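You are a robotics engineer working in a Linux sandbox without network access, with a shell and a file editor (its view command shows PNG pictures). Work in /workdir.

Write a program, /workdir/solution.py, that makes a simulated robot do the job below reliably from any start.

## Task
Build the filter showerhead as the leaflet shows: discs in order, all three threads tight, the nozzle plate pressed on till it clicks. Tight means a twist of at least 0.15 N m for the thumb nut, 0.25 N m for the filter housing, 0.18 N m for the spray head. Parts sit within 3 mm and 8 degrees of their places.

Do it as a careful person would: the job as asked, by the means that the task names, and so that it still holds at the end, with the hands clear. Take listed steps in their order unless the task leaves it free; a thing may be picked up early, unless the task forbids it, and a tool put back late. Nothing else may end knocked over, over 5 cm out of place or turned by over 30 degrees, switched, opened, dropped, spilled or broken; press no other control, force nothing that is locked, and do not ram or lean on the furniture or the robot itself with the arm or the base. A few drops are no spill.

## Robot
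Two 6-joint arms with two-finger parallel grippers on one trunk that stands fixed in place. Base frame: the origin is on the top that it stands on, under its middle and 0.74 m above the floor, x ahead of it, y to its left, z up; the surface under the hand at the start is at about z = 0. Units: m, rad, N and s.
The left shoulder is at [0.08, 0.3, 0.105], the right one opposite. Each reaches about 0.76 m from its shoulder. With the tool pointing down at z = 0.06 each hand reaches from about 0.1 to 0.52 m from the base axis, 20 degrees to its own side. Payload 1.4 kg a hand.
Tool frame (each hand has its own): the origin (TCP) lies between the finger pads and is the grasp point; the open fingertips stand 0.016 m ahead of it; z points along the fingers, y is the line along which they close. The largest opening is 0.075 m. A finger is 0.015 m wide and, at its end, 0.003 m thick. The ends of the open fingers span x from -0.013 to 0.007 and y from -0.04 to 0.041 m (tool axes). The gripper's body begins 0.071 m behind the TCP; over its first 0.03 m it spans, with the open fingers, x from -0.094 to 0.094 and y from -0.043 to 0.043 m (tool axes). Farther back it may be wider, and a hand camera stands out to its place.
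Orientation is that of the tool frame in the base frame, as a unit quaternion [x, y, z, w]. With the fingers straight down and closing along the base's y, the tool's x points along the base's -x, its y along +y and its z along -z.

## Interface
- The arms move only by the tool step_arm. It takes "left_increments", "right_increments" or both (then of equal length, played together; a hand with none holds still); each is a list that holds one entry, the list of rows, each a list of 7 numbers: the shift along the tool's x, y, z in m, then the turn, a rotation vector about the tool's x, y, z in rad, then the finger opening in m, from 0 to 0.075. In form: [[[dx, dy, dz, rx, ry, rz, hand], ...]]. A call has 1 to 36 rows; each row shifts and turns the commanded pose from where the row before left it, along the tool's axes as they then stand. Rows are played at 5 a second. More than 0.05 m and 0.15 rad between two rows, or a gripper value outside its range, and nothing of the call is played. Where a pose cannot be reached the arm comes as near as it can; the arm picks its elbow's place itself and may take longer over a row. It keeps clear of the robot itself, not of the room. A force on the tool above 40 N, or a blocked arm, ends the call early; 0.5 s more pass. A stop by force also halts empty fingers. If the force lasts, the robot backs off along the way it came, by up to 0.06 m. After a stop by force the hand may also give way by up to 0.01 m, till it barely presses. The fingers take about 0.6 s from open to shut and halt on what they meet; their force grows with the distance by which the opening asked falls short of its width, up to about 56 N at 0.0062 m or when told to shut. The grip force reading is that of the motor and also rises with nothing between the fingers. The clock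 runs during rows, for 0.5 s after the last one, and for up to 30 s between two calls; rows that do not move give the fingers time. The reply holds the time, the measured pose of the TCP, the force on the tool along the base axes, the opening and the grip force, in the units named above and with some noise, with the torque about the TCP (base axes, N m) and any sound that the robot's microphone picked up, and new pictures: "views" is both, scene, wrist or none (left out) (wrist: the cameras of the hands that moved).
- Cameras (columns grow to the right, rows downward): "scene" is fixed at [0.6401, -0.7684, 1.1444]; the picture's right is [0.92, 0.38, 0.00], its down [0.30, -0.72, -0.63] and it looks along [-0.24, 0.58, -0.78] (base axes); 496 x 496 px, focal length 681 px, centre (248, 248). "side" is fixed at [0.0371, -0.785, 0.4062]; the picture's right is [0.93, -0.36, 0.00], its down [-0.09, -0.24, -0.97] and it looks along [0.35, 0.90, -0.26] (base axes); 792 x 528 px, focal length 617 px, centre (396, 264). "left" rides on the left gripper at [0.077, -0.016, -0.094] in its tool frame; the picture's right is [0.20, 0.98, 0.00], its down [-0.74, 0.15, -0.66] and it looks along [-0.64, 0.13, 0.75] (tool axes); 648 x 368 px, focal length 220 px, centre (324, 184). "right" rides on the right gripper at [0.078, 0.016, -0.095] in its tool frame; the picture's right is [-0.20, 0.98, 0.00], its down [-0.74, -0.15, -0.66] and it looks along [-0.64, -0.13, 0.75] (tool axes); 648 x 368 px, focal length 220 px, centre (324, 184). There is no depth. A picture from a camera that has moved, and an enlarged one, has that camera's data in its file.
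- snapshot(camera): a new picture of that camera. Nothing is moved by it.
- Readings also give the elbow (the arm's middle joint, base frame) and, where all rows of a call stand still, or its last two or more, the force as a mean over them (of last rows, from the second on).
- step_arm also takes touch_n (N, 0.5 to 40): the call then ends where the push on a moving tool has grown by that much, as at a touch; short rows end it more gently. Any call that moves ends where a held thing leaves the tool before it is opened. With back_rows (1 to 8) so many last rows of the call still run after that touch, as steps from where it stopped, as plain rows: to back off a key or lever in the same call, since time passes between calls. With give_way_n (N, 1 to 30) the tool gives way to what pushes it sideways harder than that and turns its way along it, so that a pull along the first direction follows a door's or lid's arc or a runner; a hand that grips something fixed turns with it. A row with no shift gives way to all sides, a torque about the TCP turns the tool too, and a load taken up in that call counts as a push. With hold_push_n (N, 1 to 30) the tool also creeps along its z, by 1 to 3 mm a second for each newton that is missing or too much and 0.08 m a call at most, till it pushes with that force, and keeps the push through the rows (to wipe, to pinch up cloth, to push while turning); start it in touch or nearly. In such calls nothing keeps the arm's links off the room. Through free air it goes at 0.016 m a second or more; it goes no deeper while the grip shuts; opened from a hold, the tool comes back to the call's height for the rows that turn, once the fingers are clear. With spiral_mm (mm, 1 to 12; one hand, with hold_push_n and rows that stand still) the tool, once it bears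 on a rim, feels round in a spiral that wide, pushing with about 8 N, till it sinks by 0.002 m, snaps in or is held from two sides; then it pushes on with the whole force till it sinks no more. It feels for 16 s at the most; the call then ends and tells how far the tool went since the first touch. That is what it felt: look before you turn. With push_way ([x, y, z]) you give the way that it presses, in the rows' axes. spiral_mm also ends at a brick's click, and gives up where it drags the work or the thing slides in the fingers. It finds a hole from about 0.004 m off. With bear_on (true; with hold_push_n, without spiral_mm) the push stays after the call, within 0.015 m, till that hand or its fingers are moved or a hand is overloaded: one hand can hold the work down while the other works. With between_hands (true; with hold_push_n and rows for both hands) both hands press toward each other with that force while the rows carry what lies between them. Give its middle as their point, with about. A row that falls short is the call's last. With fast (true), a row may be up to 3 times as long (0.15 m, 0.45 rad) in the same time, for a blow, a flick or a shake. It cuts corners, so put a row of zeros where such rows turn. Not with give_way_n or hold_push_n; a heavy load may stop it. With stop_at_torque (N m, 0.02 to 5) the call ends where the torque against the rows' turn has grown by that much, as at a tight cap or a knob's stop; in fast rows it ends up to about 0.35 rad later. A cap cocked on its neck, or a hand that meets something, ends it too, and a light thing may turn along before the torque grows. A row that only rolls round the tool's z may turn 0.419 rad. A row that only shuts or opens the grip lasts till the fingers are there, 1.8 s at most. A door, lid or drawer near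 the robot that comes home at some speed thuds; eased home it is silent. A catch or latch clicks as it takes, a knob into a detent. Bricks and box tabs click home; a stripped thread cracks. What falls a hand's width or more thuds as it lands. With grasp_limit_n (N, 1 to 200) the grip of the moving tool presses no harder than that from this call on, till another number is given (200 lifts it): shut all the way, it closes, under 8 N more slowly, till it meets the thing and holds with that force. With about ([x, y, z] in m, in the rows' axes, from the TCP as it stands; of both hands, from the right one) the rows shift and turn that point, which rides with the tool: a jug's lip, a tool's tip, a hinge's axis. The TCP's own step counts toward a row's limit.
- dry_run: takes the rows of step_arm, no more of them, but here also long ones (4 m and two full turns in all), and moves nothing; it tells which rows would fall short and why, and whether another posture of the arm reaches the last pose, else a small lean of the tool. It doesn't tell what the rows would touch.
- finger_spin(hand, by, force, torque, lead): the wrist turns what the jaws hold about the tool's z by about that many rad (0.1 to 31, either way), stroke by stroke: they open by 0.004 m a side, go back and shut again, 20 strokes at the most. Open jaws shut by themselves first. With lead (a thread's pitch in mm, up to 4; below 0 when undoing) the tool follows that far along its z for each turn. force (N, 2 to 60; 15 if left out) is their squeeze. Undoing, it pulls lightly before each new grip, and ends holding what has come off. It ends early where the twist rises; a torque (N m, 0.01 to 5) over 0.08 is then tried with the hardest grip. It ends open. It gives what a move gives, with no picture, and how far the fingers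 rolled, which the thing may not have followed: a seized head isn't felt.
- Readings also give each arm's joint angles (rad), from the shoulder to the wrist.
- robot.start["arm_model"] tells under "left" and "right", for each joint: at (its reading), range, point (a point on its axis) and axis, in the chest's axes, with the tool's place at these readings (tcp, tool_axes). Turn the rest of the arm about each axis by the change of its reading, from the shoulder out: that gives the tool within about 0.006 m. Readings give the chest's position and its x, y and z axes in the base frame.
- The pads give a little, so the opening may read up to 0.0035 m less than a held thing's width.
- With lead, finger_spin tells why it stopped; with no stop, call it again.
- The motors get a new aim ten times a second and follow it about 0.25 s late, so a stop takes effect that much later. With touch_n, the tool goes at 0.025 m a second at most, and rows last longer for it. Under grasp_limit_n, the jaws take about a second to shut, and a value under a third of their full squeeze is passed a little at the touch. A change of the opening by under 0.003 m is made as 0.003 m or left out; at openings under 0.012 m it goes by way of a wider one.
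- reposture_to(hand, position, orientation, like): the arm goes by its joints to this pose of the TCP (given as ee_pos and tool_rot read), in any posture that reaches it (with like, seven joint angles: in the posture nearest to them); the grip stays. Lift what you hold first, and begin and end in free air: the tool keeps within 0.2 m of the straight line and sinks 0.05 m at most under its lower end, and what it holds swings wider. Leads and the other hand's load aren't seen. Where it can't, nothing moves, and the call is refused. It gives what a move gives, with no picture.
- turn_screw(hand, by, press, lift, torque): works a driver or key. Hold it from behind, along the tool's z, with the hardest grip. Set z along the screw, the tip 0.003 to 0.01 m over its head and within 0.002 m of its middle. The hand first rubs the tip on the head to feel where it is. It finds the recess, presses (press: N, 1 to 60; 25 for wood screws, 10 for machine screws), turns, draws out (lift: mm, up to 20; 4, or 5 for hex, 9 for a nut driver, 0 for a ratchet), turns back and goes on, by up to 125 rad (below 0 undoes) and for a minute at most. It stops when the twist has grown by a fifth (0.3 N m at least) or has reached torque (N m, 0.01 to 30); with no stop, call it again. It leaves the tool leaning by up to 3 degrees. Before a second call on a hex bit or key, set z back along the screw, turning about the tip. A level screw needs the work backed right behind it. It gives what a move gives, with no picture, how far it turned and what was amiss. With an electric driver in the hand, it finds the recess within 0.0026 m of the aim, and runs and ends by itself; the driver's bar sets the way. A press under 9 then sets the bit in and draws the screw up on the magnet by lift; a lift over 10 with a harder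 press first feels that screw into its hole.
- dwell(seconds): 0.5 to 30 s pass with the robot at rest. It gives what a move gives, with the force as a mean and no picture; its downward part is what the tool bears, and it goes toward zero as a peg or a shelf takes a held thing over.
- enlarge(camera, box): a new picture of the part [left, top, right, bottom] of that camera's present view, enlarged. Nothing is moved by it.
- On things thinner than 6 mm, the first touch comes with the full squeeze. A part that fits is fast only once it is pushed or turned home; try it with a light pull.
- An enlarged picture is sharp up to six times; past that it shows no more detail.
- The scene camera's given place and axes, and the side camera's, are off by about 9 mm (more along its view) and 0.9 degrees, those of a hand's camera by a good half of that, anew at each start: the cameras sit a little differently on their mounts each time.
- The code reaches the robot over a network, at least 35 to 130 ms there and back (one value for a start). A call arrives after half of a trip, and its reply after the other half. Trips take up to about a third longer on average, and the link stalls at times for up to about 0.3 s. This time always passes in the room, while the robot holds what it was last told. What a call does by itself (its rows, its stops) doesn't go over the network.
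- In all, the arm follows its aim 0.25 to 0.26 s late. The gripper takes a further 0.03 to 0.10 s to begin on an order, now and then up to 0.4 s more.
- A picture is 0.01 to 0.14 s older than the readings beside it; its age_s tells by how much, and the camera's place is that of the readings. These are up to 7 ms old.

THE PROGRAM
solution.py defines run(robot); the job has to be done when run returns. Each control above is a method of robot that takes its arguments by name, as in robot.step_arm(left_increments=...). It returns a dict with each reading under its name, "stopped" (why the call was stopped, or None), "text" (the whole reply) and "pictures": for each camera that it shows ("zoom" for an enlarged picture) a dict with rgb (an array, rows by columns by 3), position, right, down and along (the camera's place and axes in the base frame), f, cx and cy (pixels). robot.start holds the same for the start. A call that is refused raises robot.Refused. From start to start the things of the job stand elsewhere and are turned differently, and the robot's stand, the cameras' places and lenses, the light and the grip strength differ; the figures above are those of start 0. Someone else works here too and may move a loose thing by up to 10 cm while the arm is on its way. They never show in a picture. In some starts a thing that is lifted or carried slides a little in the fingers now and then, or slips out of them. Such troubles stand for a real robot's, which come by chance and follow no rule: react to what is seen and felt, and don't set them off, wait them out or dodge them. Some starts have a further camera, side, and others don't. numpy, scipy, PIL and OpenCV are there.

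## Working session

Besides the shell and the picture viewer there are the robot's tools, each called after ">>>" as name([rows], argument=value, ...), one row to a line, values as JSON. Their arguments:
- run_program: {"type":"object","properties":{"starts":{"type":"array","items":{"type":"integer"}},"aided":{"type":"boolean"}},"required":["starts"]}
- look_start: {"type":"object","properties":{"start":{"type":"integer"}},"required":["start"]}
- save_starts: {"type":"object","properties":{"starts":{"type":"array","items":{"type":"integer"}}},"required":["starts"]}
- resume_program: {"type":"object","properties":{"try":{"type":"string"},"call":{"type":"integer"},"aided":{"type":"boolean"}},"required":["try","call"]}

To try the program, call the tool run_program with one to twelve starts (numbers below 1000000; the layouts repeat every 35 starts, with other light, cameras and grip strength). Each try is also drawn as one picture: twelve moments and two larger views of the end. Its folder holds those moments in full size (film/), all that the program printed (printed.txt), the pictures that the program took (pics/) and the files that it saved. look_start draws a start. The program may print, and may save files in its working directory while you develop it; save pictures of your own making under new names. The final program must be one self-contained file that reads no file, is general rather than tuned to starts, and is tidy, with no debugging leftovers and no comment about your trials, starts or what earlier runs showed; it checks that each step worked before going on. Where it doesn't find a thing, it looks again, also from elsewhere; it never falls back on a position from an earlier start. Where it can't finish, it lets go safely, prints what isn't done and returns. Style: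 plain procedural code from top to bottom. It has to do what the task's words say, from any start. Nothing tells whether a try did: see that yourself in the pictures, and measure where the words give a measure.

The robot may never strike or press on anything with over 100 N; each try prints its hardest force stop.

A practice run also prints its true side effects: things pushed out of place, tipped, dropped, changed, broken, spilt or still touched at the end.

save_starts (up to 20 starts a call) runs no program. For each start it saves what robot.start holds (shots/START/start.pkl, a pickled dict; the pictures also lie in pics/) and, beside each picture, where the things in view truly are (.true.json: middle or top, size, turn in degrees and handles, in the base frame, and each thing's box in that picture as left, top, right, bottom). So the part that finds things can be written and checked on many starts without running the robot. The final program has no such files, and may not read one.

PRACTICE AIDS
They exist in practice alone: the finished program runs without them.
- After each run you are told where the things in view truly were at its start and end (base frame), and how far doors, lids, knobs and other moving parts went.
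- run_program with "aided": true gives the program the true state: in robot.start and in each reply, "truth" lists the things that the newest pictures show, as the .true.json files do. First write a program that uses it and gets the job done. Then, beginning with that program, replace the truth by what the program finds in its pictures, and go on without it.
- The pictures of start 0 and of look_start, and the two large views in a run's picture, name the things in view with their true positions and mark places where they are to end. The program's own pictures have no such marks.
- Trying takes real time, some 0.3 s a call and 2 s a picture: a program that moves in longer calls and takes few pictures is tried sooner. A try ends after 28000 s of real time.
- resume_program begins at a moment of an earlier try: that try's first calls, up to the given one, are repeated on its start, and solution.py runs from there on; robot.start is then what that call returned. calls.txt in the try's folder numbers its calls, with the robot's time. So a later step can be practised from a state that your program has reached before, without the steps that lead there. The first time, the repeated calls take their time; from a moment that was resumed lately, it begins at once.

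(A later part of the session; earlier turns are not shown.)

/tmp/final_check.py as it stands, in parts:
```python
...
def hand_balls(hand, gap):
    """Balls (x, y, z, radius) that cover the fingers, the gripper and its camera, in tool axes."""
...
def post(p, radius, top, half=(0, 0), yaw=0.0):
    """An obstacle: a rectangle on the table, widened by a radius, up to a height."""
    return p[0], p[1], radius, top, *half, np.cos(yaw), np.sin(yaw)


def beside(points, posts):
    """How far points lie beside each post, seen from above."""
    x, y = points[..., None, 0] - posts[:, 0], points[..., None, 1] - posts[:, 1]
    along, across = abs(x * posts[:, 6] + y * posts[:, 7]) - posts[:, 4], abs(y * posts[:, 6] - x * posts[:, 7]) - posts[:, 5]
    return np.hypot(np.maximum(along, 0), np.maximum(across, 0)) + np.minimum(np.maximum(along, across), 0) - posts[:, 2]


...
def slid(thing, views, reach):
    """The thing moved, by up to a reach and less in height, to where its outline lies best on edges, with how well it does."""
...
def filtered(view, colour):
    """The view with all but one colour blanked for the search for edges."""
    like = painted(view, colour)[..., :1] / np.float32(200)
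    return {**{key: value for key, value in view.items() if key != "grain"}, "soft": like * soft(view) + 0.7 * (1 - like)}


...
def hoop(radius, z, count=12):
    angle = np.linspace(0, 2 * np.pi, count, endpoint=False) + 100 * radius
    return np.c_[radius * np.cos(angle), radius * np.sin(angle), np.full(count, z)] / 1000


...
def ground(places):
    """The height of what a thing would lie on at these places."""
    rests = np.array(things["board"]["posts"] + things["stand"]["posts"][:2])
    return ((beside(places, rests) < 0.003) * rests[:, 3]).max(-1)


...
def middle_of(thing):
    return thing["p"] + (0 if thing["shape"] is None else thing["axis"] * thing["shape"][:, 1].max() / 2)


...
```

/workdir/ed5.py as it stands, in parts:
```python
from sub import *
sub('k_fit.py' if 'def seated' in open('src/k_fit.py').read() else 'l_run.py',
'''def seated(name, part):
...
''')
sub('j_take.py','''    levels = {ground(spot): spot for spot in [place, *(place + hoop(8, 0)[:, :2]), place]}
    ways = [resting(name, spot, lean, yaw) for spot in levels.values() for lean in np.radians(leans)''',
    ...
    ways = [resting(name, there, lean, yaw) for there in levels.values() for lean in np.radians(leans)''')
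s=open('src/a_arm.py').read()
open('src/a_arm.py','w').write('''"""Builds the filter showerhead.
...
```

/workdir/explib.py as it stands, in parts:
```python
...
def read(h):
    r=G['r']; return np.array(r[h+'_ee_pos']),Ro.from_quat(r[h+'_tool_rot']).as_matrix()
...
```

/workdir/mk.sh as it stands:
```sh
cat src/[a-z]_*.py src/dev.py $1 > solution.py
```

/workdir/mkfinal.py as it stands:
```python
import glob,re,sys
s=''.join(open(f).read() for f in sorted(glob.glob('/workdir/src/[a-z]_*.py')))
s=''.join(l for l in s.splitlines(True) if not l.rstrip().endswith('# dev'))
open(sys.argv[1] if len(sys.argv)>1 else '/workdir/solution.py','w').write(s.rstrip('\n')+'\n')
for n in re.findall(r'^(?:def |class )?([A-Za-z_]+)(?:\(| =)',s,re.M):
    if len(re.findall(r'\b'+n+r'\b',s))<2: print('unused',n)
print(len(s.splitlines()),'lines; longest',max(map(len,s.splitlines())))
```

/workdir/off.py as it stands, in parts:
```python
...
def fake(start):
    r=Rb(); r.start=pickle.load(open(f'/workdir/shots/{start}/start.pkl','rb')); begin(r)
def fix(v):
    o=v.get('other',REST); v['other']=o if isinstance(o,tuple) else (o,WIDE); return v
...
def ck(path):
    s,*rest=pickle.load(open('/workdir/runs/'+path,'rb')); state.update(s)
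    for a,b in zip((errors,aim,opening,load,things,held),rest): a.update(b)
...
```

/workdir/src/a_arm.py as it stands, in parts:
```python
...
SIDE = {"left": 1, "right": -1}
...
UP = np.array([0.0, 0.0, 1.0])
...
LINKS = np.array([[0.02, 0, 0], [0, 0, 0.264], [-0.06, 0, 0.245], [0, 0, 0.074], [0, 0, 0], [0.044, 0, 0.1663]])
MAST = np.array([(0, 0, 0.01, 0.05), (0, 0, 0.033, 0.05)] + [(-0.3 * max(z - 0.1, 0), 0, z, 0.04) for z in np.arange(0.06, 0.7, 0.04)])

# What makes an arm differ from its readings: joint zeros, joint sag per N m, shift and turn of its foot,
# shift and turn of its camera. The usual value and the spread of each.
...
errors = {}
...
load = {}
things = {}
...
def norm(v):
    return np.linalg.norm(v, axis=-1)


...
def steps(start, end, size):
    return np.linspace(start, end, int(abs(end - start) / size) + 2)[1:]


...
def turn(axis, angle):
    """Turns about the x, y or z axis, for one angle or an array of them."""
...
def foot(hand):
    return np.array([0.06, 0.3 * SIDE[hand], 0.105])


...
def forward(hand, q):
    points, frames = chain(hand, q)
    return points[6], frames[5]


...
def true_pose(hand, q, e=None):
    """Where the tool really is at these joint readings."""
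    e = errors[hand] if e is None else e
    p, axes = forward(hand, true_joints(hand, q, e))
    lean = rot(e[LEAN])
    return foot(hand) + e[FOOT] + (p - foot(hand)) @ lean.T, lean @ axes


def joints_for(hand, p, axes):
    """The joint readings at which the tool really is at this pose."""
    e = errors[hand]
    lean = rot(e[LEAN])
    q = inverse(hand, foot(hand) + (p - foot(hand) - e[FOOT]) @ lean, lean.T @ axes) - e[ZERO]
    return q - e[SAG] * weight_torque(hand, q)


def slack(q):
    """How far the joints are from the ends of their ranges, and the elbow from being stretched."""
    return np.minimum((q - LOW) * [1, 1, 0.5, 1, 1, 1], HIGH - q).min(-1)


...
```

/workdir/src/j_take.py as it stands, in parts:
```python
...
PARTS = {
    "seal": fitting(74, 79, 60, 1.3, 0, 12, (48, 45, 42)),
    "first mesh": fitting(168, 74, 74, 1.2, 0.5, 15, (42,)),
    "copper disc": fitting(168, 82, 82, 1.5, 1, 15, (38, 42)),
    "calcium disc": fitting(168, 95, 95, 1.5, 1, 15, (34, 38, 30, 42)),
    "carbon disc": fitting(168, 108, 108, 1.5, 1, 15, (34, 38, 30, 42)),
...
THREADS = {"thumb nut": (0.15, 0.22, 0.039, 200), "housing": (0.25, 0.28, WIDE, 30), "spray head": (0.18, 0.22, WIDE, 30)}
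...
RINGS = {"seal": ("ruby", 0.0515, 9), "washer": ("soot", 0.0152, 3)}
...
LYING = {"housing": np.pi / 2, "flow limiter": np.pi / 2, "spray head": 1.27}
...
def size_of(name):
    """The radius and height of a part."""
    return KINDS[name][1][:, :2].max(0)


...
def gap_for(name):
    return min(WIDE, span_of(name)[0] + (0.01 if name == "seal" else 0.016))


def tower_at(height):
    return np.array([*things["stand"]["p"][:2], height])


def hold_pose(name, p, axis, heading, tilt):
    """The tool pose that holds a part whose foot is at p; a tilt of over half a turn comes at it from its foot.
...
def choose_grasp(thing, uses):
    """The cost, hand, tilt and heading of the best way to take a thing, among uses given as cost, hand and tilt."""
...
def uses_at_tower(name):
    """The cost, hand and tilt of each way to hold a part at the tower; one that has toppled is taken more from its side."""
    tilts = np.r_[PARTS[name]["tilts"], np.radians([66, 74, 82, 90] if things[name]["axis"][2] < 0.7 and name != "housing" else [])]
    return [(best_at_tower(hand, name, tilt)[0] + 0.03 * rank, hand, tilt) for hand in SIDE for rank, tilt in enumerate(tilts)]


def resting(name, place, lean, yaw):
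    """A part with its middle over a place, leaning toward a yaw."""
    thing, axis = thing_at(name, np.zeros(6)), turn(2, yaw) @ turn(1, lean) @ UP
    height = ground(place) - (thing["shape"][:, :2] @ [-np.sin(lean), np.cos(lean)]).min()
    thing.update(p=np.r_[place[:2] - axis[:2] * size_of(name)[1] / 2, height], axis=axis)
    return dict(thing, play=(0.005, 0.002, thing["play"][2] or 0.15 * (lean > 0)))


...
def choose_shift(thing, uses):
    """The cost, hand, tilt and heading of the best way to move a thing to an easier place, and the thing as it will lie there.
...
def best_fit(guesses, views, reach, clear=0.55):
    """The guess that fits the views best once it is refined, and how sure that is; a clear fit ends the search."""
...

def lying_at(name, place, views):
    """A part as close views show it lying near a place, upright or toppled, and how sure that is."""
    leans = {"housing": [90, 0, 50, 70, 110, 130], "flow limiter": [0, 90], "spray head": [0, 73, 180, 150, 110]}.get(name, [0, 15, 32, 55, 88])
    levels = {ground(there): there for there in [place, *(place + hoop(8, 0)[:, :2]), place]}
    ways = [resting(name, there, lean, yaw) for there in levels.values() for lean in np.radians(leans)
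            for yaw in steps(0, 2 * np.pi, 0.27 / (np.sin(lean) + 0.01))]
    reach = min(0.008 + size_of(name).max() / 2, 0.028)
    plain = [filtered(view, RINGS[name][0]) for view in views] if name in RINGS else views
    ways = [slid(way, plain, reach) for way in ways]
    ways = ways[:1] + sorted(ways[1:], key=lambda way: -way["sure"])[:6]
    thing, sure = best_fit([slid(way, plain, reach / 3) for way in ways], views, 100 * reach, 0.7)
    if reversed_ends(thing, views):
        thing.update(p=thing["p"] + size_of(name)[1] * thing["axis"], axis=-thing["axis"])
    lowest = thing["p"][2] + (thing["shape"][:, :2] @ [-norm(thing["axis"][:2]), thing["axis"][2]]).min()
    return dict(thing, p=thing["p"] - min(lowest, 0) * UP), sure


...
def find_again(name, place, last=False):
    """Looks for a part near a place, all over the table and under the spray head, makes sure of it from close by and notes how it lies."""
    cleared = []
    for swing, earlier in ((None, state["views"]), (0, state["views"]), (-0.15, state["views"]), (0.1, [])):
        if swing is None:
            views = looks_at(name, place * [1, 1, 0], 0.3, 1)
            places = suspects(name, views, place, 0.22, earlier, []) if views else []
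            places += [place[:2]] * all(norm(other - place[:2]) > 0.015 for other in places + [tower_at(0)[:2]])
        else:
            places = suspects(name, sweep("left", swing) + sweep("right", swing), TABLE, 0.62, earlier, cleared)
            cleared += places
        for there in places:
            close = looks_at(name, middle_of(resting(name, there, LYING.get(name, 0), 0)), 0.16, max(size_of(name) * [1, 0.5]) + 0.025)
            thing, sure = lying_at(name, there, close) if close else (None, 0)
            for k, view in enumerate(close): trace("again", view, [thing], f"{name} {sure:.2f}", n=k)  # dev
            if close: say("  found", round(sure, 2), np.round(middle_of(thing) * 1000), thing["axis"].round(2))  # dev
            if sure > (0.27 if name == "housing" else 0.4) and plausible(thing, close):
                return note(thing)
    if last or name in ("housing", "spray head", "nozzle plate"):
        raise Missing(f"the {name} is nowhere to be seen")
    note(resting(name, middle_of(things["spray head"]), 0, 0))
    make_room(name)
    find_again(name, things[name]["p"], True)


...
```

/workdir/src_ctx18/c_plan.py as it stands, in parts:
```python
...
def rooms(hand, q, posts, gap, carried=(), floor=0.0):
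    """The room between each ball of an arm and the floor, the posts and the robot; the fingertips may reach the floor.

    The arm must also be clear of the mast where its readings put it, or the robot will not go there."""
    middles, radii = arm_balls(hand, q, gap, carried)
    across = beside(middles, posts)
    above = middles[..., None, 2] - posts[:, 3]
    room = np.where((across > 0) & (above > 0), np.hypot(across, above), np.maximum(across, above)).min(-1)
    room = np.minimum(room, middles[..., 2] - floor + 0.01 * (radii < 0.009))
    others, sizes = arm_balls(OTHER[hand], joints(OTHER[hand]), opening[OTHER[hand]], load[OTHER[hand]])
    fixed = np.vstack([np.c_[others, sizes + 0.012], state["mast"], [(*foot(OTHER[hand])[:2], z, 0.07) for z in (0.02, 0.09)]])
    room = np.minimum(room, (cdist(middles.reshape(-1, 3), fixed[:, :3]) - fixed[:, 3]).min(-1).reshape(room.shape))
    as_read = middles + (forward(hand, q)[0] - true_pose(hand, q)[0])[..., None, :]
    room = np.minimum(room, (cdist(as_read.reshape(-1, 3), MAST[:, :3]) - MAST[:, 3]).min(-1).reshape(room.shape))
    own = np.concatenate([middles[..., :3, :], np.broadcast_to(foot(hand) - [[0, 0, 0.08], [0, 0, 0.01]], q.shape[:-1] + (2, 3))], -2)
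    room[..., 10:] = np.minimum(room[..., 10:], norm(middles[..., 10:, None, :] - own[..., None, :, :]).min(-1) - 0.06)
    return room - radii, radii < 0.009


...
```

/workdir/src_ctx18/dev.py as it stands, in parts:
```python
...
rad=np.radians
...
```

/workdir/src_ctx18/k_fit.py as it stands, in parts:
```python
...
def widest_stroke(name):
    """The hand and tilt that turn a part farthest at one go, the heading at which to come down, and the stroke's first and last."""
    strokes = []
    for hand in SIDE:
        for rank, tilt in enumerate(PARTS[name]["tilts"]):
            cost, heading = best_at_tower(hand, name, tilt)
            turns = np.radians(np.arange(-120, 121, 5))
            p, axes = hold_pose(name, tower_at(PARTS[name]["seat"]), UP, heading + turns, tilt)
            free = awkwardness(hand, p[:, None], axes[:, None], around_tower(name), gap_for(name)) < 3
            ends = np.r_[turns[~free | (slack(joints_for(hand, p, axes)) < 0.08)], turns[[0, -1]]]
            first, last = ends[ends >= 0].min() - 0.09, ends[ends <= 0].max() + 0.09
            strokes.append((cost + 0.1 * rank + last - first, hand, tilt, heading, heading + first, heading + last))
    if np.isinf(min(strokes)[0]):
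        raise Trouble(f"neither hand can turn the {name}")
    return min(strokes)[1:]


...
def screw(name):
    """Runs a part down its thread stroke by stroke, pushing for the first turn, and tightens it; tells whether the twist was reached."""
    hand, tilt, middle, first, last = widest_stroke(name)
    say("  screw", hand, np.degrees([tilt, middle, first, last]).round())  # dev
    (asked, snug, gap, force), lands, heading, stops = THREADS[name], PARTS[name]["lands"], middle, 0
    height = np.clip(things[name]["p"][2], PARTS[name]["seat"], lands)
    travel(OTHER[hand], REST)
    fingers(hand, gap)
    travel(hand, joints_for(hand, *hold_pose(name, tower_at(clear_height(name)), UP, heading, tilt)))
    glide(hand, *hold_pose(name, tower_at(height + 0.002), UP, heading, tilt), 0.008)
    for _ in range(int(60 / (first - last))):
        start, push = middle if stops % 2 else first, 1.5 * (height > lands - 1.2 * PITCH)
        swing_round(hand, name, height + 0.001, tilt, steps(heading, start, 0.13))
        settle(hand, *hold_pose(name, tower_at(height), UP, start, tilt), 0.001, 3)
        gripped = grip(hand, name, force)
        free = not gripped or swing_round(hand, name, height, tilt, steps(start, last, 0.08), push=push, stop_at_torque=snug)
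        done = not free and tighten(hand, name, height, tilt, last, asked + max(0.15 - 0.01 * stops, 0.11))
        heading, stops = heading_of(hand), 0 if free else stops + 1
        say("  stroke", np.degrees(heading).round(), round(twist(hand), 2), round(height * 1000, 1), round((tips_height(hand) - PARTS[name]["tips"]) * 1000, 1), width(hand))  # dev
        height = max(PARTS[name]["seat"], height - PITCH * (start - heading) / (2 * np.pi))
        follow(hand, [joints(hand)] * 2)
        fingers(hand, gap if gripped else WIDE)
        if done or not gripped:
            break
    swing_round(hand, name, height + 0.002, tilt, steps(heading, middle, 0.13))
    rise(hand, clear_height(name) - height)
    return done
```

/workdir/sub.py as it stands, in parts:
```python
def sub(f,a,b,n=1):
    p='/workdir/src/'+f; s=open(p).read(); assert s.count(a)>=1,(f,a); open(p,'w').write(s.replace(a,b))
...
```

```bash
cd /workdir && cat > t_stall2.py <<'EOF'
from off import *
fake(0)
R=[r for r in pickle.load(open('stall.pkl','rb')) if r[4][2]>2.45 and not (r[1]=='flow limiter' and r[3]>3)]
st=np.array([r[3]>2.5 for r in R])
def pts(r):
    h,q=r[2],r[4]; p,A=forward(h,q); B=hand_balls(h,gap_for(r[1]))
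    return p+B[:,:3]@A.T-foot(h)*[1,1,0],B[:,3]
P=[pts(r) for r in R]
res=[]
for hx in np.arange(0.0,0.07,0.005):
  for hy in np.arange(0.0,0.11,0.005):
    for top in (0.02,0.04,0.06,0.08,0.11):
        posts=np.array([post((0,0),0,top,(hx,hy))])
        d=[]
        for m,rr in P:
            a=beside(m,posts)[:,0]; b=m[:,2]-top
            d.append((np.where((a>0)&(b>0),np.hypot(a,b),np.maximum(a,b))-rr).min())
        d=np.array(d); thr=d[st].max()
        res.append(((d[~st]<thr).sum(),d[st].std(),hx,hy,top,thr))
res.sort()
print(len(R),st.sum())
for r in res[:15]: print(np.round(r,4))
_,_,hx,hy,top,thr=res[0]
posts=np.array([post((0,0),0,top,(hx,hy))])
out=[]
for r,(m,rr) in zip(R,P):
    a=beside(m,posts)[:,0]; b=m[:,2]-top; d=(np.where((a>0)&(b>0),np.hypot(a,b),np.maximum(a,b))-rr); k=d.argmin()
    out.append((d[k],r[3],r[0],r[1],hand_balls(r[2],gap_for(r[1]))[k],m[k]))
for o in sorted(out,key=lambda o:o[0])[:36]: print(round(o[0]*1000,1),*o[1:4],o[4].round(3),o[5].round(3))
EOF
python t_stall2.py
```

```text
322 14
[0.     0.0018 0.025  0.09   0.04   0.0235]
[0.     0.0024 0.035  0.1    0.06   0.003 ]
[0.     0.0025 0.04   0.1    0.06   0.0023]
[0.     0.0027 0.035  0.095  0.06   0.0065]
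[ 0.      0.0027  0.04    0.105   0.06   -0.0015]
[0.     0.0028 0.02   0.085  0.04   0.0268]
[ 0.      0.0033  0.045   0.105   0.06   -0.0015]
[0.     0.0035 0.03   0.095  0.06   0.0078]
[0.     0.0035 0.03   0.1    0.06   0.0078]
[0.     0.0038 0.015  0.08   0.04   0.0322]
[0.     0.0039 0.03   0.09   0.06   0.011 ]
[0.     0.0041 0.015  0.075  0.04   0.0353]
[ 0.      0.0046  0.05    0.105   0.08   -0.0063]
[0.     0.0047 0.01   0.075  0.04   0.0383]
[0.     0.0047 0.03   0.085  0.06   0.0156]
16.6 7.0 080_start31/l copper disc [ 0.085 -0.018 -0.105  0.016] [ 0.026 -0.089  0.073]
17.8 15.1 081_start1038 second mesh [ 0.085  0.018 -0.105  0.016] [0.023 0.099 0.073]
18.0 7.2 107_start1245 spray head [ 0.085  0.018 -0.105  0.016] [ 0.045 -0.093  0.067]
18.1 10.4 080_start31/l carbon disc [ 0.085 -0.018 -0.105  0.016] [0.023 0.108 0.069]
19.0 3.5 097_start1157 clay disc [ 0.085  0.018 -0.105  0.016] [0.047 0.106 0.062]
19.2 5.9 097_start1157 zeolite disc [ 0.085  0.018 -0.105  0.016] [0.046 0.104 0.065]
19.2 8.1 081_start1035 spray head [ 0.085  0.018 -0.105  0.016] [ 0.046 -0.094  0.068]
19.7 12.5 081_start1029 second mesh [ 0.085 -0.018 -0.105  0.016] [ 0.014 -0.103  0.073]
20.5 6.8 106_start1199 calcium disc [ 0.085 -0.018 -0.105  0.016] [ 0.044 -0.109  0.064]
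20.7 7.7 082_start1024 calcium disc [ 0.085 -0.018 -0.105  0.016] [ 0.043 -0.109  0.066]
21.1 3.2 097_start1155 calcium disc [ 0.085  0.018 -0.105  0.016] [0.053 0.088 0.064]
21.3 5.9 081_start1029 calcium disc [ 0.085 -0.018 -0.105  0.016] [ 0.044 -0.108  0.067]
22.0 4.5 084_start1050 calcium disc [ 0.085  0.018 -0.105  0.016] [0.053 0.086 0.065]
23.5 8.6 097_start1155 second mesh [ 0.085  0.018 -0.105  0.016] [0.022 0.115 0.071]
23.7 -0.3 080_start34/l calcium disc [ 0.085 -0.018 -0.105  0.016] [ 0.06  -0.094  0.058]
24.6 0.3 084_start1079 nozzle plate [ 0.002  0.056 -0.05   0.011] [-0.016  0.122  0.055]
25.8 0.2 083_start1019 copper disc [ 0.085 -0.018 -0.105  0.016] [-0.019 -0.131  0.048]
26.8 0.4 084_start1079 zeolite disc [ 0.002  0.05  -0.05   0.011] [ 0.043 -0.116  0.061]
27.4 0.0 082_start1028 carbon disc [ 0.085  0.018 -0.105  0.016] [0.062 0.103 0.058]
28.6 -0.3 082_start1028 calcium disc [ 0.085  0.018 -0.105  0.016] [0.063 0.103 0.058]
29.7 -0.1 107_start1245 copper disc [ 0.085  0.018 -0.105  0.016] [0.057 0.121 0.05 ]
30.8 0.6 083_start1048 second mesh [ 0.085 -0.018 -0.105  0.016] [-0.034 -0.128  0.066]
30.9 0.5 080_start30/l thumb nut [ 0.085 -0.018 -0.105  0.016] [-0.034 -0.135  0.05 ]
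31.5 0.3 080_start31/l second mesh [ 0.085  0.018 -0.105  0.016] [0.065 0.116 0.044]
32.0 0.2 080_start31/l clay disc [ 0.085 -0.018 -0.105  0.016] [ 0.068 -0.107  0.054]
33.2 -0.7 107_start1250 spray head [ 0.085 -0.018 -0.105  0.016] [0.07  0.091 0.059]
33.6 0.2 081_start1040 spray head [ 0.085 -0.018 -0.105  0.016] [0.07 0.09 0.06]
34.2 0.2 097_start1162 first mesh [ 0.085 -0.018 -0.105  0.016] [ 0.028 -0.14   0.038]
34.2 -0.0 089_start1103 calcium disc [ 0.085  0.018 -0.105  0.016] [0.063 0.117 0.059]
34.9 0.3 107_start1245 zeolite disc [ 0.085  0.018 -0.105  0.016] [0.059 0.122 0.06 ]
35.6 0.0 089_start1102 calcium disc [ 0.085  0.018 -0.105  0.016] [0.053 0.129 0.059]
36.3 0.4 094_start1149 clay disc [ 0.085 -0.018 -0.105  0.016] [ 0.063 -0.121  0.058]
36.5 0.5 084_start1079 clay disc [ 0.085 -0.018 -0.105  0.016] [ 0.063 -0.121  0.058]
36.7 0.5 083_start1039 first mesh [ 0.002  0.037 -0.014  0.008] [ 0.07  -0.091  0.034]
36.9 -0.1 089_start1102 clay disc [ 0.085  0.018 -0.105  0.016] [0.052 0.132 0.059]
37.4 0.1 089_start1102 zeolite disc [ 0.085  0.018 -0.105  0.016] [0.05  0.133 0.059]
```

```bash
cd /workdir && cat > t_stall3.py <<'EOF'
from off import *
fake(0)
R=[r for r in pickle.load(open('stall.pkl','rb')) if not (r[1]=='flow limiter' and r[3]>3)]
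st=np.array([r[3]>2.5 for r in R])
def pts(r):
    h,q=r[2],r[4]; p,A=forward(h,q); B=hand_balls(h,gap_for(r[1]))
    return p+B[:,:3]@A.T-foot(h)*[1,1,0],B[:,3]
P=[pts(r) for r in R]; M=np.array([p[0] for p in P]); rr=np.array([p[1] for p in P])
res=[]
for L in np.arange(0.05,0.11,0.005):
  for z in np.arange(-0.04,0.04,0.005):
    for x in (-0.01,0,0.005,0.01):
        B=np.array([(x,y,z) for y in (-L,-L/2,L/2,L)])
        d=(norm(M[:,:,None]-B).min(-1)-rr).min(-1); thr=d[st].max()
        res.append(((d[~st]<thr).sum(),d[st].std(),x,L,z,d[st].min(),thr,d[~st].min()))
res.sort()
for r in res[:12]: print(np.round(r,4))
for r in [r for r in res if r[2]==0][:5]: print(np.round(r,4))
EOF
python t_stall3.py
```

```text
[0.     0.0025 0.01   0.08   0.02   0.0398 0.0481 0.0484]
[0.     0.0029 0.01   0.08   0.025  0.0351 0.0446 0.0456]
[0.     0.0034 0.01   0.085  0.03   0.0297 0.0399 0.0408]
[0.     0.0034 0.01   0.08   0.03   0.0305 0.0413 0.0431]
[0.     0.0036 0.01   0.075  0.03   0.0317 0.0438 0.0445]
[0.     0.0039 0.005  0.07   0.025  0.0395 0.0525 0.0526]
[0.     0.004  0.01   0.08   0.035  0.0259 0.0382 0.041 ]
[0.     0.004  0.01   0.085  0.035  0.0251 0.0368 0.0385]
[0.     0.0041 0.01   0.075  0.035  0.0273 0.0409 0.0424]
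[0.     0.0043 0.01   0.07   0.035  0.0292 0.0439 0.0442]
[0.     0.0043 0.005  0.07   0.03   0.0353 0.0496 0.0504]
[0.     0.0048 0.005  0.075  0.035  0.0294 0.0441 0.0444]
[1.     0.005  0.     0.06   0.03   0.0419 0.0586 0.0579]
[1.     0.0051 0.     0.055  0.03   0.0446 0.0619 0.0611]
[1.     0.0054 0.     0.065  0.035  0.0358 0.0531 0.0517]
[1.     0.0055 0.     0.06   0.035  0.0383 0.0564 0.0563]
[1.     0.0055 0.     0.055  0.035  0.0412 0.0599 0.0594]
```

```bash
cd /workdir && cat > t_ly.py <<'EOF'
from off import *
import time
fake(0)
def load_case(run,n):
    ck(sorted(glob.glob(f'/workdir/runs/{run}/ck_survey.pkl'))[0][len('/workdir/runs/'):])
    V=[fix(pickle.load(open(f,'rb'))) for f in sorted(glob.glob(f'runs/{run}/views/{n:04d}_*_again.pkl'))]
    errors.update(V[0]['errors']); return V
def spun(thing,angle):
    axis=turn(2,angle)@thing['axis']
    return dict(thing,p=thing['p']+(thing['axis']-axis)*size_of(thing['name'])[1]/2,axis=axis)
def lying2(name, place, views, spins):
    leans = {"housing": [90, 0, 50, 70, 110, 130], "flow limiter": [0, 90], "spray head": [0, 73, 180, 150, 110]}.get(name, [0, 15, 32, 55, 88])
    levels = {ground(there): there for there in [place, *(place + hoop(8, 0)[:, :2]), place]}
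    ways = [resting(name, there, lean, yaw) for there in levels.values() for lean in np.radians(leans)
            for yaw in steps(0, 2 * np.pi, 0.27 / (np.sin(lean) + 0.01))]
    reach = min(0.008 + size_of(name).max() / 2, 0.028)
    plain = [filtered(view, RINGS[name][0]) for view in views] if name in RINGS else views
    ways = [slid(way, plain, reach) for way in ways]
    ways = ways[:1] + sorted(ways[1:], key=lambda way: -way["sure"])[:6]
    out=[]
    for sp in spins:
        w=[max((slid(spun(way,a), plain, reach / 3) for a in sp),key=lambda w:w['sure']) for way in ways]
        out.append(best_fit(w, views, 100 * reach, 0.7))
    return out
if __name__=='__main__':
  for f in sorted(glob.glob('runs/*/views/*_00_again.pkl')):
    run=f.split('/')[1]; n=int(f.split('/')[-1][:4])
    if int(run[:3])<int(sys.argv[1]) or not os.path.exists(f'runs/{run}/ck_survey.pkl'): continue
    V=load_case(run,n); t=V[0]['objs'][0]; s=float(V[0]['text'].split()[-1])
    if t['name'] not in LYING or s<0.2: continue
    t0=time.time(); o=lying2(t['name'],middle_of(t)[:2],V,[(0,),(-0.09,0,0.09)])
    print(run,n,t['name'],s,(middle_of(t)*1000).round(),*[f"| {b:.2f} {a['axis'].round(2)}" for a,b in o],round(time.time()-t0,1),flush=True)
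EOF
timeout 400 python t_ly.py 94
```

```text
094_start1128 979 flow limiter 0.68 [ 61. -11.  11.] | 0.68 [0. 0. 1.] | 0.68 [0. 0. 1.] 2.0
094_start1149 899 housing 0.23 [219.  50.  65.] | 0.24 [-0.67  0.35  0.65] | 0.25 [-0.7   0.29  0.65] 4.7
094_start1149 943 housing 0.27 [ 129. -529.   65.] | 0.29 [-0.68  0.36  0.64] | 0.23 [-0.68  0.32  0.65] 5.1
094_start1149 957 housing 0.2 [ -43. -615.   43.] | 0.24 [0.73 0.26 0.64] | 0.24 [0.69 0.31 0.65] 4.9
094_start1149 972 housing 0.24 [ 123. -522.   65.] | 0.40 [-0.5   0.56  0.66] | 0.40 [-0.5   0.56  0.66] 4.8
094_start1149 1011 housing 0.29 [210.  -8.  33.] | 0.23 [-0.72 -0.7   0.03] | 0.23 [-0.72 -0.7   0.03] 4.7
094_start1149 1026 housing 0.24 [110.  36.  71.] | 0.33 [0.71 0.71 0.  ] | 0.33 [0.71 0.71 0.  ] 8.1
094_start1149 1090 housing 0.21 [207. -70.  29.] | 0.20 [ 0.71 -0.71  0.  ] | 0.21 [ 0.75 -0.66  0.03] 5.2
094_start1149 1129 housing 0.22 [ 139. -530.   53.] | 0.20 [ 0.41 -0.64 -0.65] | 0.23 [ 0.48 -0.58 -0.66] 5.2
094_start1149 1134 housing 0.21 [235.  20.  64.] | 0.27 [ 0.8  -0.49 -0.34] | 0.30 [ 0.84 -0.42 -0.34] 5.3
094_start1149 1139 housing 0.26 [116.  30.  55.] | 0.24 [ 0.97  0.26 -0.03] | 0.22 [ 0.94  0.34 -0.02] 5.7
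094_start1149 1178 housing 0.24 [ 101. -516.   70.] | 0.27 [-0.31  0.71  0.64] | 0.28 [-0.57  0.51  0.65] 4.2
094_start1150 753 housing 0.25 [501.  64.  52.] | 0.57 [ 0.29 -0.96 -0.01] | 0.57 [ 0.29 -0.96 -0.01] 4.6
094_start1150 758 housing 0.2 [267. -81.  54.] | 0.21 [-0.67 -0.35 -0.65] | 0.21 [0. 0. 1.] 4.8
094_start1150 763 housing 0.22 [323. -61.  67.] | 0.21 [-0.52 -0.56  0.64] | 0.28 [-0.47 -0.59  0.66] 4.4
094_start1150 807 housing 0.5 [513.  66.  30.] | 0.49 [ 0.28 -0.96  0.01] | 0.49 [ 0.28 -0.96  0.01] 4.5
094_start1150 1258 spray head 0.23 [517.   0.  40.] | 0.32 [ 0.81  0.48 -0.35] | 0.41 [ 0.73  0.58 -0.36] 3.2
094_start1150 1264 spray head 0.66 [368.  -2.  24.] | 0.66 [-0.29 -0.91  0.3 ] | 0.66 [-0.29 -0.91  0.3 ] 3.5
106_start1205 1172 spray head 0.58 [ 537. -190.   31.] | 0.59 [ 0.  0. -1.] | 0.59 [ 0.  0. -1.] 3.9
106_start1205 1214 spray head 0.65 [ 343. -316.   24.] | 0.65 [-0.04  0.96  0.28] | 0.65 [-0.04  0.96  0.28] 3.8
107_start1245 1504 spray head 0.69 [ 261. -238.   32.] | 0.69 [ 0. -0. -1.] | 0.69 [ 0. -0. -1.] 3.3
107_start1245 1536 spray head 0.63 [ 167. -320.   25.] | 0.63 [0.13 0.95 0.3 ] | 0.63 [0.13 0.95 0.3 ] 3.6
107_start1245 1554 spray head 0.23 [ 162. -320.   24.] | 0.24 [ 0.46 -0.82 -0.35] | 0.66 [0.08 0.95 0.3 ] 3.4
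107_start1245 1559 spray head 0.28 [ 162. -324.   24.] | 0.30 [0.21 0.93 0.29] | 0.36 [0.12 0.94 0.31] 4.1
107_start1245 1564 spray head 0.22 [ 160. -296.   39.] | 0.40 [-0.03  0.96  0.26] | 0.64 [0.07 0.95 0.3 ] 3.6
107_start1245 1569 spray head 0.38 [ 162. -320.   24.] | 0.44 [-0.02  0.96  0.28] | 0.66 [0.08 0.95 0.3 ] 3.8
107_start1245 1608 spray head 0.24 [ 162. -319.   25.] | 0.44 [-0.01  0.96  0.27] | 0.69 [0.07 0.95 0.29] 3.8
107_start1245 1613 spray head 0.21 [223. 666.  35.] | 0.22 [-0.03 -0.93 -0.37] | 0.31 [ 0.04 -0.93 -0.36] 3.6
107_start1245 1618 spray head 0.2 [198. 647.  54.] | 0.25 [-0.04 -0.93 -0.36] | 0.25 [-0.04 -0.93 -0.36] 3.1
107_start1245 1657 spray head 0.34 [125. 665.  37.] | 0.23 [-0.44 -0.24 -0.87] | 0.26 [ 0.01 -0.93 -0.37] 3.2
107_start1245 1711 spray head 0.29 [600.  -8.  39.] | 0.36 [ 0.47 -0.83 -0.3 ] | 0.36 [ 0.47 -0.83 -0.3 ] 3.3
107_start1245 1716 spray head 0.33 [583. -37.  41.] | 0.26 [ 0.06  0.51 -0.86] | 0.32 [ 0.57 -0.74 -0.36] 3.2
```

```bash
cd /workdir && cat > t_str.py <<'EOF'
from off import *
import re
fake(0)
for f in sorted(glob.glob('runs/*/log.txt')):
    n=int(f.split('/')[1][:3])
    if n<89 or not os.path.exists(os.path.dirname(f)+'/ck_second_mesh.pkl'): continue
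    ck(f.split('/')[1]+'/ck_second_mesh.pkl')
    L=open(f).read().splitlines(); cur=None; out=[]
    for l in L:
        if l.startswith('  screw'): cur=[l,[]]; out.append(cur)
        if l.startswith('  stroke') and cur: cur[1].append([float(x) for x in l.split()[1:]])
    for l,v in out:
        v=np.array(v)
        if not len(v): continue
        name='housing' if v[0,2]<100 else 'thumb nut' if v[0,2]<170 else 'spray head'
        h=l.split()[1]; tilt,mid,first,last=rad([float(x) for x in re.findall(r'\[([^\]]*)\]',l)[0].split()])
        q=joints_for(h,*hold_pose(name,tower_at(v[0,2]/1000),UP,first,tilt)); e=v[:,3]-v[:,2]
        print(f'{e.std():.1f}',f[5:18],name[:5],h[0],len(v),e.min().round(1),e.max().round(1),q.round(2),slack(q).round(3))
EOF
python t_str.py | sort -r | head -50
```

```text
6.0 107_start1248 thumb l 4 -4.9 11.1 [-0.96  0.73  0.64  1.37 -0.68 -1.1 ] 0.108
4.7 107_start1244 thumb l 11 -4.2 13.2 [-0.91  0.83  0.47  1.52 -0.64 -1.06] 0.014
3.8 097_start1161 spray l 9 -0.2 11.2 [-0.95  0.29  1.12  1.47 -0.87 -1.25] 0.07
3.3 089_start1117 spray r 13 -6.1 7.2 [ 0.77  0.59  0.72  1.19 -0.67 -0.71] 0.149
3.0 089_start1097 spray r 12 -6.4 4.1 [ 0.61  0.67  0.58  1.32 -0.7  -0.85] 0.081
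2.8 097_start1161 housi r 11 -7.0 1.7 [ 0.63  0.72  0.89  1.42 -1.07 -1.55] 0.114
2.4 094_start1144 housi r 9 -6.5 0.1 [ 0.88  0.86  0.87  1.   -1.41 -1.17] 0.124
2.1 106_start1203 spray r 11 -4.8 1.9 [ 0.38  0.49  0.87  1.46 -0.81 -1.03] 0.077
2.1 094_start1130 housi r 11 -6.8 0.0 [ 0.74  0.6   1.11  1.45 -1.08 -1.67] 0.084
1.9 107_start1246 housi r 11 -5.3 0.5 [ 0.51  0.49  1.28  1.29 -1.03 -1.54] 0.251
1.9 097_start1159 thumb l 23 -2.7 3.7 [-0.91  0.77  0.59  1.42 -0.64 -0.94] 0.085
1.9 097_start1157 thumb r 3 6.8 11.2 [ 0.44  0.55  0.93  1.49 -0.67 -1.24] 0.051
1.8 094_start1121 housi r 11 -5.0 0.4 [ 0.45  0.33  1.51  1.47 -1.04 -1.85] 0.067
1.8 089_start1102 housi r 11 -4.4 2.4 [ 0.31  0.56  1.17  1.38 -1.09 -1.51] 0.153
1.7 106_start1203 thumb l 21 -3.9 2.1 [-0.93  0.73  0.61  1.37 -0.56 -0.95] 0.097
1.7 106_start1203 housi r 11 -4.2 1.8 [ 0.32  0.6   1.12  1.43 -1.06 -1.48] 0.106
1.7 106_start1199 thumb l 17 -5.3 0.9 [-0.78  0.51  0.97  1.43 -0.62 -1.16] 0.111
1.7 094_start1128 housi r 11 -6.7 -1.0 [ 0.65  0.84  0.69  1.28 -1.04 -1.26] 0.134
1.7 089_start1103 spray r 11 -5.7 0.1 [ 0.57  0.43  0.95  1.38 -0.76 -1.11] 0.156
1.7 089_start1093 thumb l 15 -4.5 0.5 [-0.69  0.39  1.11  1.5  -0.54 -1.53] 0.039
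1.7 089_start1093 housi r 12 -4.4 1.3 [ 0.65  0.85  0.68  1.28 -1.04 -1.26] 0.13
1.6 106_start1206 thumb l 20 -4.4 1.0 [-0.82  0.53  0.96  1.43 -0.61 -1.16] 0.106
1.5 106_start1206 housi r 11 -3.7 1.5 [ 0.51  0.64  1.05  1.26 -1.04 -1.31] 0.28
1.5 106_start1205 spray r 12 -4.7 0.5 [ 0.61  0.71  0.52  1.38 -0.68 -0.79] 0.05
1.5 106_start1205 housi r 11 -4.4 0.5 [ 0.54  0.8   0.78  1.36 -1.   -1.29] 0.181
1.5 106_start1204 thumb l 17 -4.6 0.7 [-0.92  0.51  0.98  1.48 -0.61 -1.33] 0.058
1.5 106_start1204 housi r 11 -6.0 -0.6 [ 0.47  0.58  1.15  1.46 -1.07 -1.58] 0.079
1.5 106_start1201 spray l 11 -3.7 0.8 [-0.82  0.26  1.2   1.09 -0.7  -0.78] 0.391
1.4 107_start1248 thumb r 16 -3.1 1.5 [ 0.46  0.53  0.97  1.42 -0.61 -1.13] 0.115
1.4 107_start1247 spray r 11 -3.5 1.9 [ 0.54  0.44  0.95  1.43 -0.81 -1.07] 0.109
1.4 107_start1245 thumb r 19 -4.2 2.9 [ 0.46  0.51  0.99  1.42 -0.64 -1.18] 0.113
1.4 097_start1162 thumb l 19 -4.0 1.4 [-0.9   0.44  1.1   1.33 -0.58 -1.08] 0.201
1.4 089_start1103 housi l 12 -3.3 1.6 [-0.93 -0.02  2.03  0.2  -0.48 -0.34] 0.803
1.4 089_start1097 thumb l 17 -4.4 1.3 [-0.77  0.52  0.96  1.44 -0.62 -1.2 ] 0.101
1.3 107_start1247 thumb l 18 -3.8 1.6 [-0.92  0.49  1.02  1.42 -0.62 -1.16] 0.115
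1.3 107_start1244 spray r 10 -3.9 0.5 [ 0.39  0.49  0.85  1.47 -0.84 -1.21] 0.062
1.3 106_start1199 spray l 10 -3.0 1.1 [-0.83  0.31  1.13  1.17 -0.73 -0.83] 0.354
1.3 094_start1150 housi r 12 -3.1 1.1 [ 0.71  0.68  0.97  1.31 -1.06 -1.3 ] 0.23
1.2 107_start1248 spray r 11 -2.7 0.9 [ 0.39  0.46  0.92  1.4  -0.79 -1.02] 0.138
1.2 106_start1201 thumb l 20 -3.7 1.9 [-0.76  0.38  1.19  1.18 -0.56 -0.91] 0.355
1.2 097_start1162 spray l 10 -2.6 1.4 [-0.98  0.42  0.96  1.41 -0.79 -1.08] 0.126
1.1 107_start1250 thumb l 16 -3.6 0.8 [-0.57  0.43  1.07  1.46 -0.56 -1.33] 0.077
1.1 094_start1121 thumb l 19 -4.7 0.5 [-1.09  0.34  1.22  1.14 -0.5  -0.89] 0.398
1.1 089_start1103 thumb l 17 -2.6 1.5 [-0.92  0.51  0.97  1.48 -0.58 -1.24] 0.057
1.1 089_start1102 thumb r 18 -2.5 2.2 [ 0.44  0.52  0.98  1.42 -0.66 -1.16] 0.115
1.0 107_start1250 housi l 12 -2.2 1.4 [-0.61 -0.15  2.13  0.15 -0.51 -0.36] 0.754
1.0 107_start1248 housi l 11 -1.6 1.6 [-0.98  0.23  1.71  0.22 -0.66 -0.49] 0.647
1.0 106_start1205 thumb l 20 -3.2 1.1 [-0.74  0.36  1.22  1.15 -0.51 -0.91] 0.385
1.0 106_start1199 housi l 11 -2.1 1.6 [-0.8   0.01  1.99  0.2  -0.59 -0.36] 0.785
1.0 097_start1160 thumb l 19 -3.2 1.0 [-0.91  0.41  1.14  1.3  -0.57 -1.12] 0.236
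```

```bash
cd /workdir && cat > ed6.py <<'EOF'
from sub import *
sub('a_arm.py','''for z in np.arange(0.06, 0.7, 0.04)])
''','''for z in np.arange(0.06, 0.7, 0.04)])
CLAMPS = np.array([(0.07, side * (0.3 + y), 0.02, 0.046) for side in (1, -1) for y in (-0.08, -0.04, 0.04, 0.08)])
''')
sub('a_arm.py','''MAST = np.array(''','''
# Balls (x, y, z, radius) around the robot's mast and around the plates on which its arms stand.
MAST = np.array(''')
sub('c_plan.py','''    The arm must also be clear of the mast where its readings put it, or the robot will not go there."""''',
'''    The arm must also be clear of the mast and the plates where its readings put it, or the robot will not go there."""''')
sub('c_plan.py','''    as_read = middles + (forward(hand, q)[0] - true_pose(hand, q)[0])[..., None, :]
    room = np.minimum(room, (cdist(as_read.reshape(-1, 3), MAST[:, :3]) - MAST[:, 3]).min(-1).reshape(room.shape))
''','''    as_read, shunned = middles + (forward(hand, q)[0] - true_pose(hand, q)[0])[..., None, :], np.vstack([MAST, PLATES])
    room = np.minimum(room, (cdist(as_read.reshape(-1, 3), shunned[:, :3]) - shunned[:, 3]).min(-1).reshape(room.shape))
''')
sub('a_arm.py','CLAMPS =','PLATES =')
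sub('j_take.py','''def lying_at(name, place, views):''','''def spun(thing, angle):
    """A thing turned about the upright through its middle."""
    middle, turned = middle_of(thing), turn(2, angle)
    return dict(thing, p=middle + turned @ (thing["p"] - middle), axis=turned @ thing["axis"])


def lying_at(name, place, views):''')
sub('j_take.py','''    thing, sure = best_fit([slid(way, plain, reach / 3) for way in ways], views, 100 * reach, 0.7)
''','''    spins = (0, -0.09, 0.09) if name in LYING else (0,)
    ways = [max((slid(spun(way, angle), plain, reach / 3) for angle in spins), key=lambda way: way["sure"]) for way in ways]
    thing, sure = best_fit(ways, views, 100 * reach, 0.7)
''')
sub('j_take.py','''if sure > (0.27 if name == "housing" else 0.4) and plausible''','''if sure > {"housing": 0.27, "spray head": 0.44}.get(name, 0.4) and plausible''')
sub('k_fit.py','ends[ends >= 0].min() - 0.09,','ends[ends >= 0].min() - 0.17,')
sub('k_fit.py','''UP, start, tilt), 0.001, 3)''','''UP, start, tilt), 0.001, 5)''')
sub('k_fit.py','''lands, heading, stops = THREADS[name], PARTS[name]["lands"], middle, 0''','''lands, heading, stops, done = THREADS[name], PARTS[name]["lands"], middle, 0, False''')
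EOF
python ed6.py && cat > t_cost.py <<'EOF'
from off import *
import time
fake(0); P0=PLATES.copy(); seen=set()
for f in sorted(glob.glob('runs/*/ck_survey.pkl'))[::-1]:
    run=f.split('/')[1]; lay=int(run.split('start')[1])%35
    if lay in seen or int(run[:3])<80 or lay%2!=int(sys.argv[1]): continue
    seen.add(lay); things.clear(); ck(run+'/ck_survey.pkl'); out=[]
    for name in PARTS:
        if min(norm((middle_of(things[name])-foot(h))[:2]) for h in SIDE)>0.3: continue
        uses=uses_at_tower(name); r=[]
        for on in (0,1):
            PLATES[:,3]=P0[:,3] if on else -1
            r.append(choose_grasp(things[name],uses))
        if abs(r[0][0]-r[1][0])>0.05:
            s=choose_shift(things[name],uses)[0] if r[1][0]>0.6 else 0
            out.append(f"{name[:8]} {r[0][0]:.2f}>{r[1][0]:.2f}"+(f" shift {s:.2f}" if s else ''))
    print(run,lay,'; '.join(out),flush=True)
EOF
(timeout 500 python t_cost.py 0 > a.txt 2>&1 & timeout 500 python t_cost.py 1 > b.txt 2>&1; wait); cat a.txt b.txt
```

```text
107_start1247 22 
107_start1245 20 
Traceback (most recent call last):
  File "/workdir/t_cost.py", line 15, in <module>
    s=choose_shift(things[name],uses)[0] if r[1][0]>0.6 else 0
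      ~~~~~~~~~~~~^^^^^^^^^^^^^^^^^^^
  File "<string>", line 1447, in choose_shift
  File "<string>", line 1428, in free_places
KeyError: 'views'
107_start1250 25 
107_start1248 23 
107_start1246 21 
107_start1244 19 
106_start1205 15 
106_start1203 13 
106_start1201 11 
106_start1199 9 
097_start1162 7 
097_start1160 5 
094_start1149 29 nozzle p 0.12>0.40
094_start1121 1 
089_start1102 17 
089_start1088 3 
083_start1048 33 
080_start31 31 
080_start27 27 
```

```bash
cd /workdir && sed -i "s/ck(run+'\/ck_survey.pkl'); out=\[\]/restore(None,run+'\/ck_survey.pkl'); out=[]/; s/if abs(r\[0\]\[0\]-r\[1\]\[0\])>0.05:/if abs(r[0][0]-r[1][0])>0.01 or r[0][3]!=r[1][3]:/; s/{r\[1\]\[0\]:.2f}\"/{r[1][0]:.2f} {np.degrees(r[0][3] or 0):.0f}>{np.degrees(r[1][3] or 0):.0f}\"/" t_cost.py && (timeout 500 python t_cost.py 0 > a.txt 2>&1 & timeout 500 python t_cost.py 1 > b.txt 2>&1; wait); cat a.txt b.txt
```

```text
107_start1247 22 
107_start1245 20 spray he 0.17>0.18 36>-54
106_start1206 16 washer 0.09>0.11 42>-138; nozzle p 0.87>0.99 -126>-126 shift 0.21
106_start1204 14 
097_start1161 6 flow lim 0.08>0.33 -126>-120
097_start1159 4 
097_start1157 2 copper d 0.02>0.18 66>84
097_start1155 0 
094_start1150 30 seal 0.11>0.12 -48>-42
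094_start1144 24 second m 0.95>4.80 -18>-36 shift 0.12
094_start1130 10 
094_start1128 8 
089_start1117 32 calcium  4.77>inf 138>0 shift 0.23
089_start1103 18 
089_start1097 12 copper d 0.84>5.02 132>138 shift 0.18
080_start34 34 calcium  0.01>0.02 -54>-72
080_start28 28 nozzle p 0.01>4.43 -108>-96 shift 0.19
107_start1250 25 spray he 0.18>0.18 -48>48
107_start1248 23 
107_start1246 21 copper d 0.01>0.01 78>90
107_start1244 19 
106_start1205 15 
106_start1203 13 
106_start1201 11 
106_start1199 9 calcium  0.01>0.01 -54>-78
097_start1162 7 
097_start1160 5 
094_start1149 29 clay dis 0.18>0.18 42>48; nozzle p 0.12>0.40 174>-174
094_start1121 1 
089_start1102 17 
089_start1088 3 
083_start1048 33 clay dis 0.01>0.01 60>66; second m 0.31>0.35 0>0
080_start31 31 carbon d 0.18>0.18 -36>72; second m 0.01>0.01 60>72
080_start27 27 calcium  0.01>0.01 -60>-48
```

```bash
cd /workdir && sh mk.sh && python -c "import solution" && python mkfinal.py /tmp/final_check.py
```

```text
2209 lines; longest 197
```

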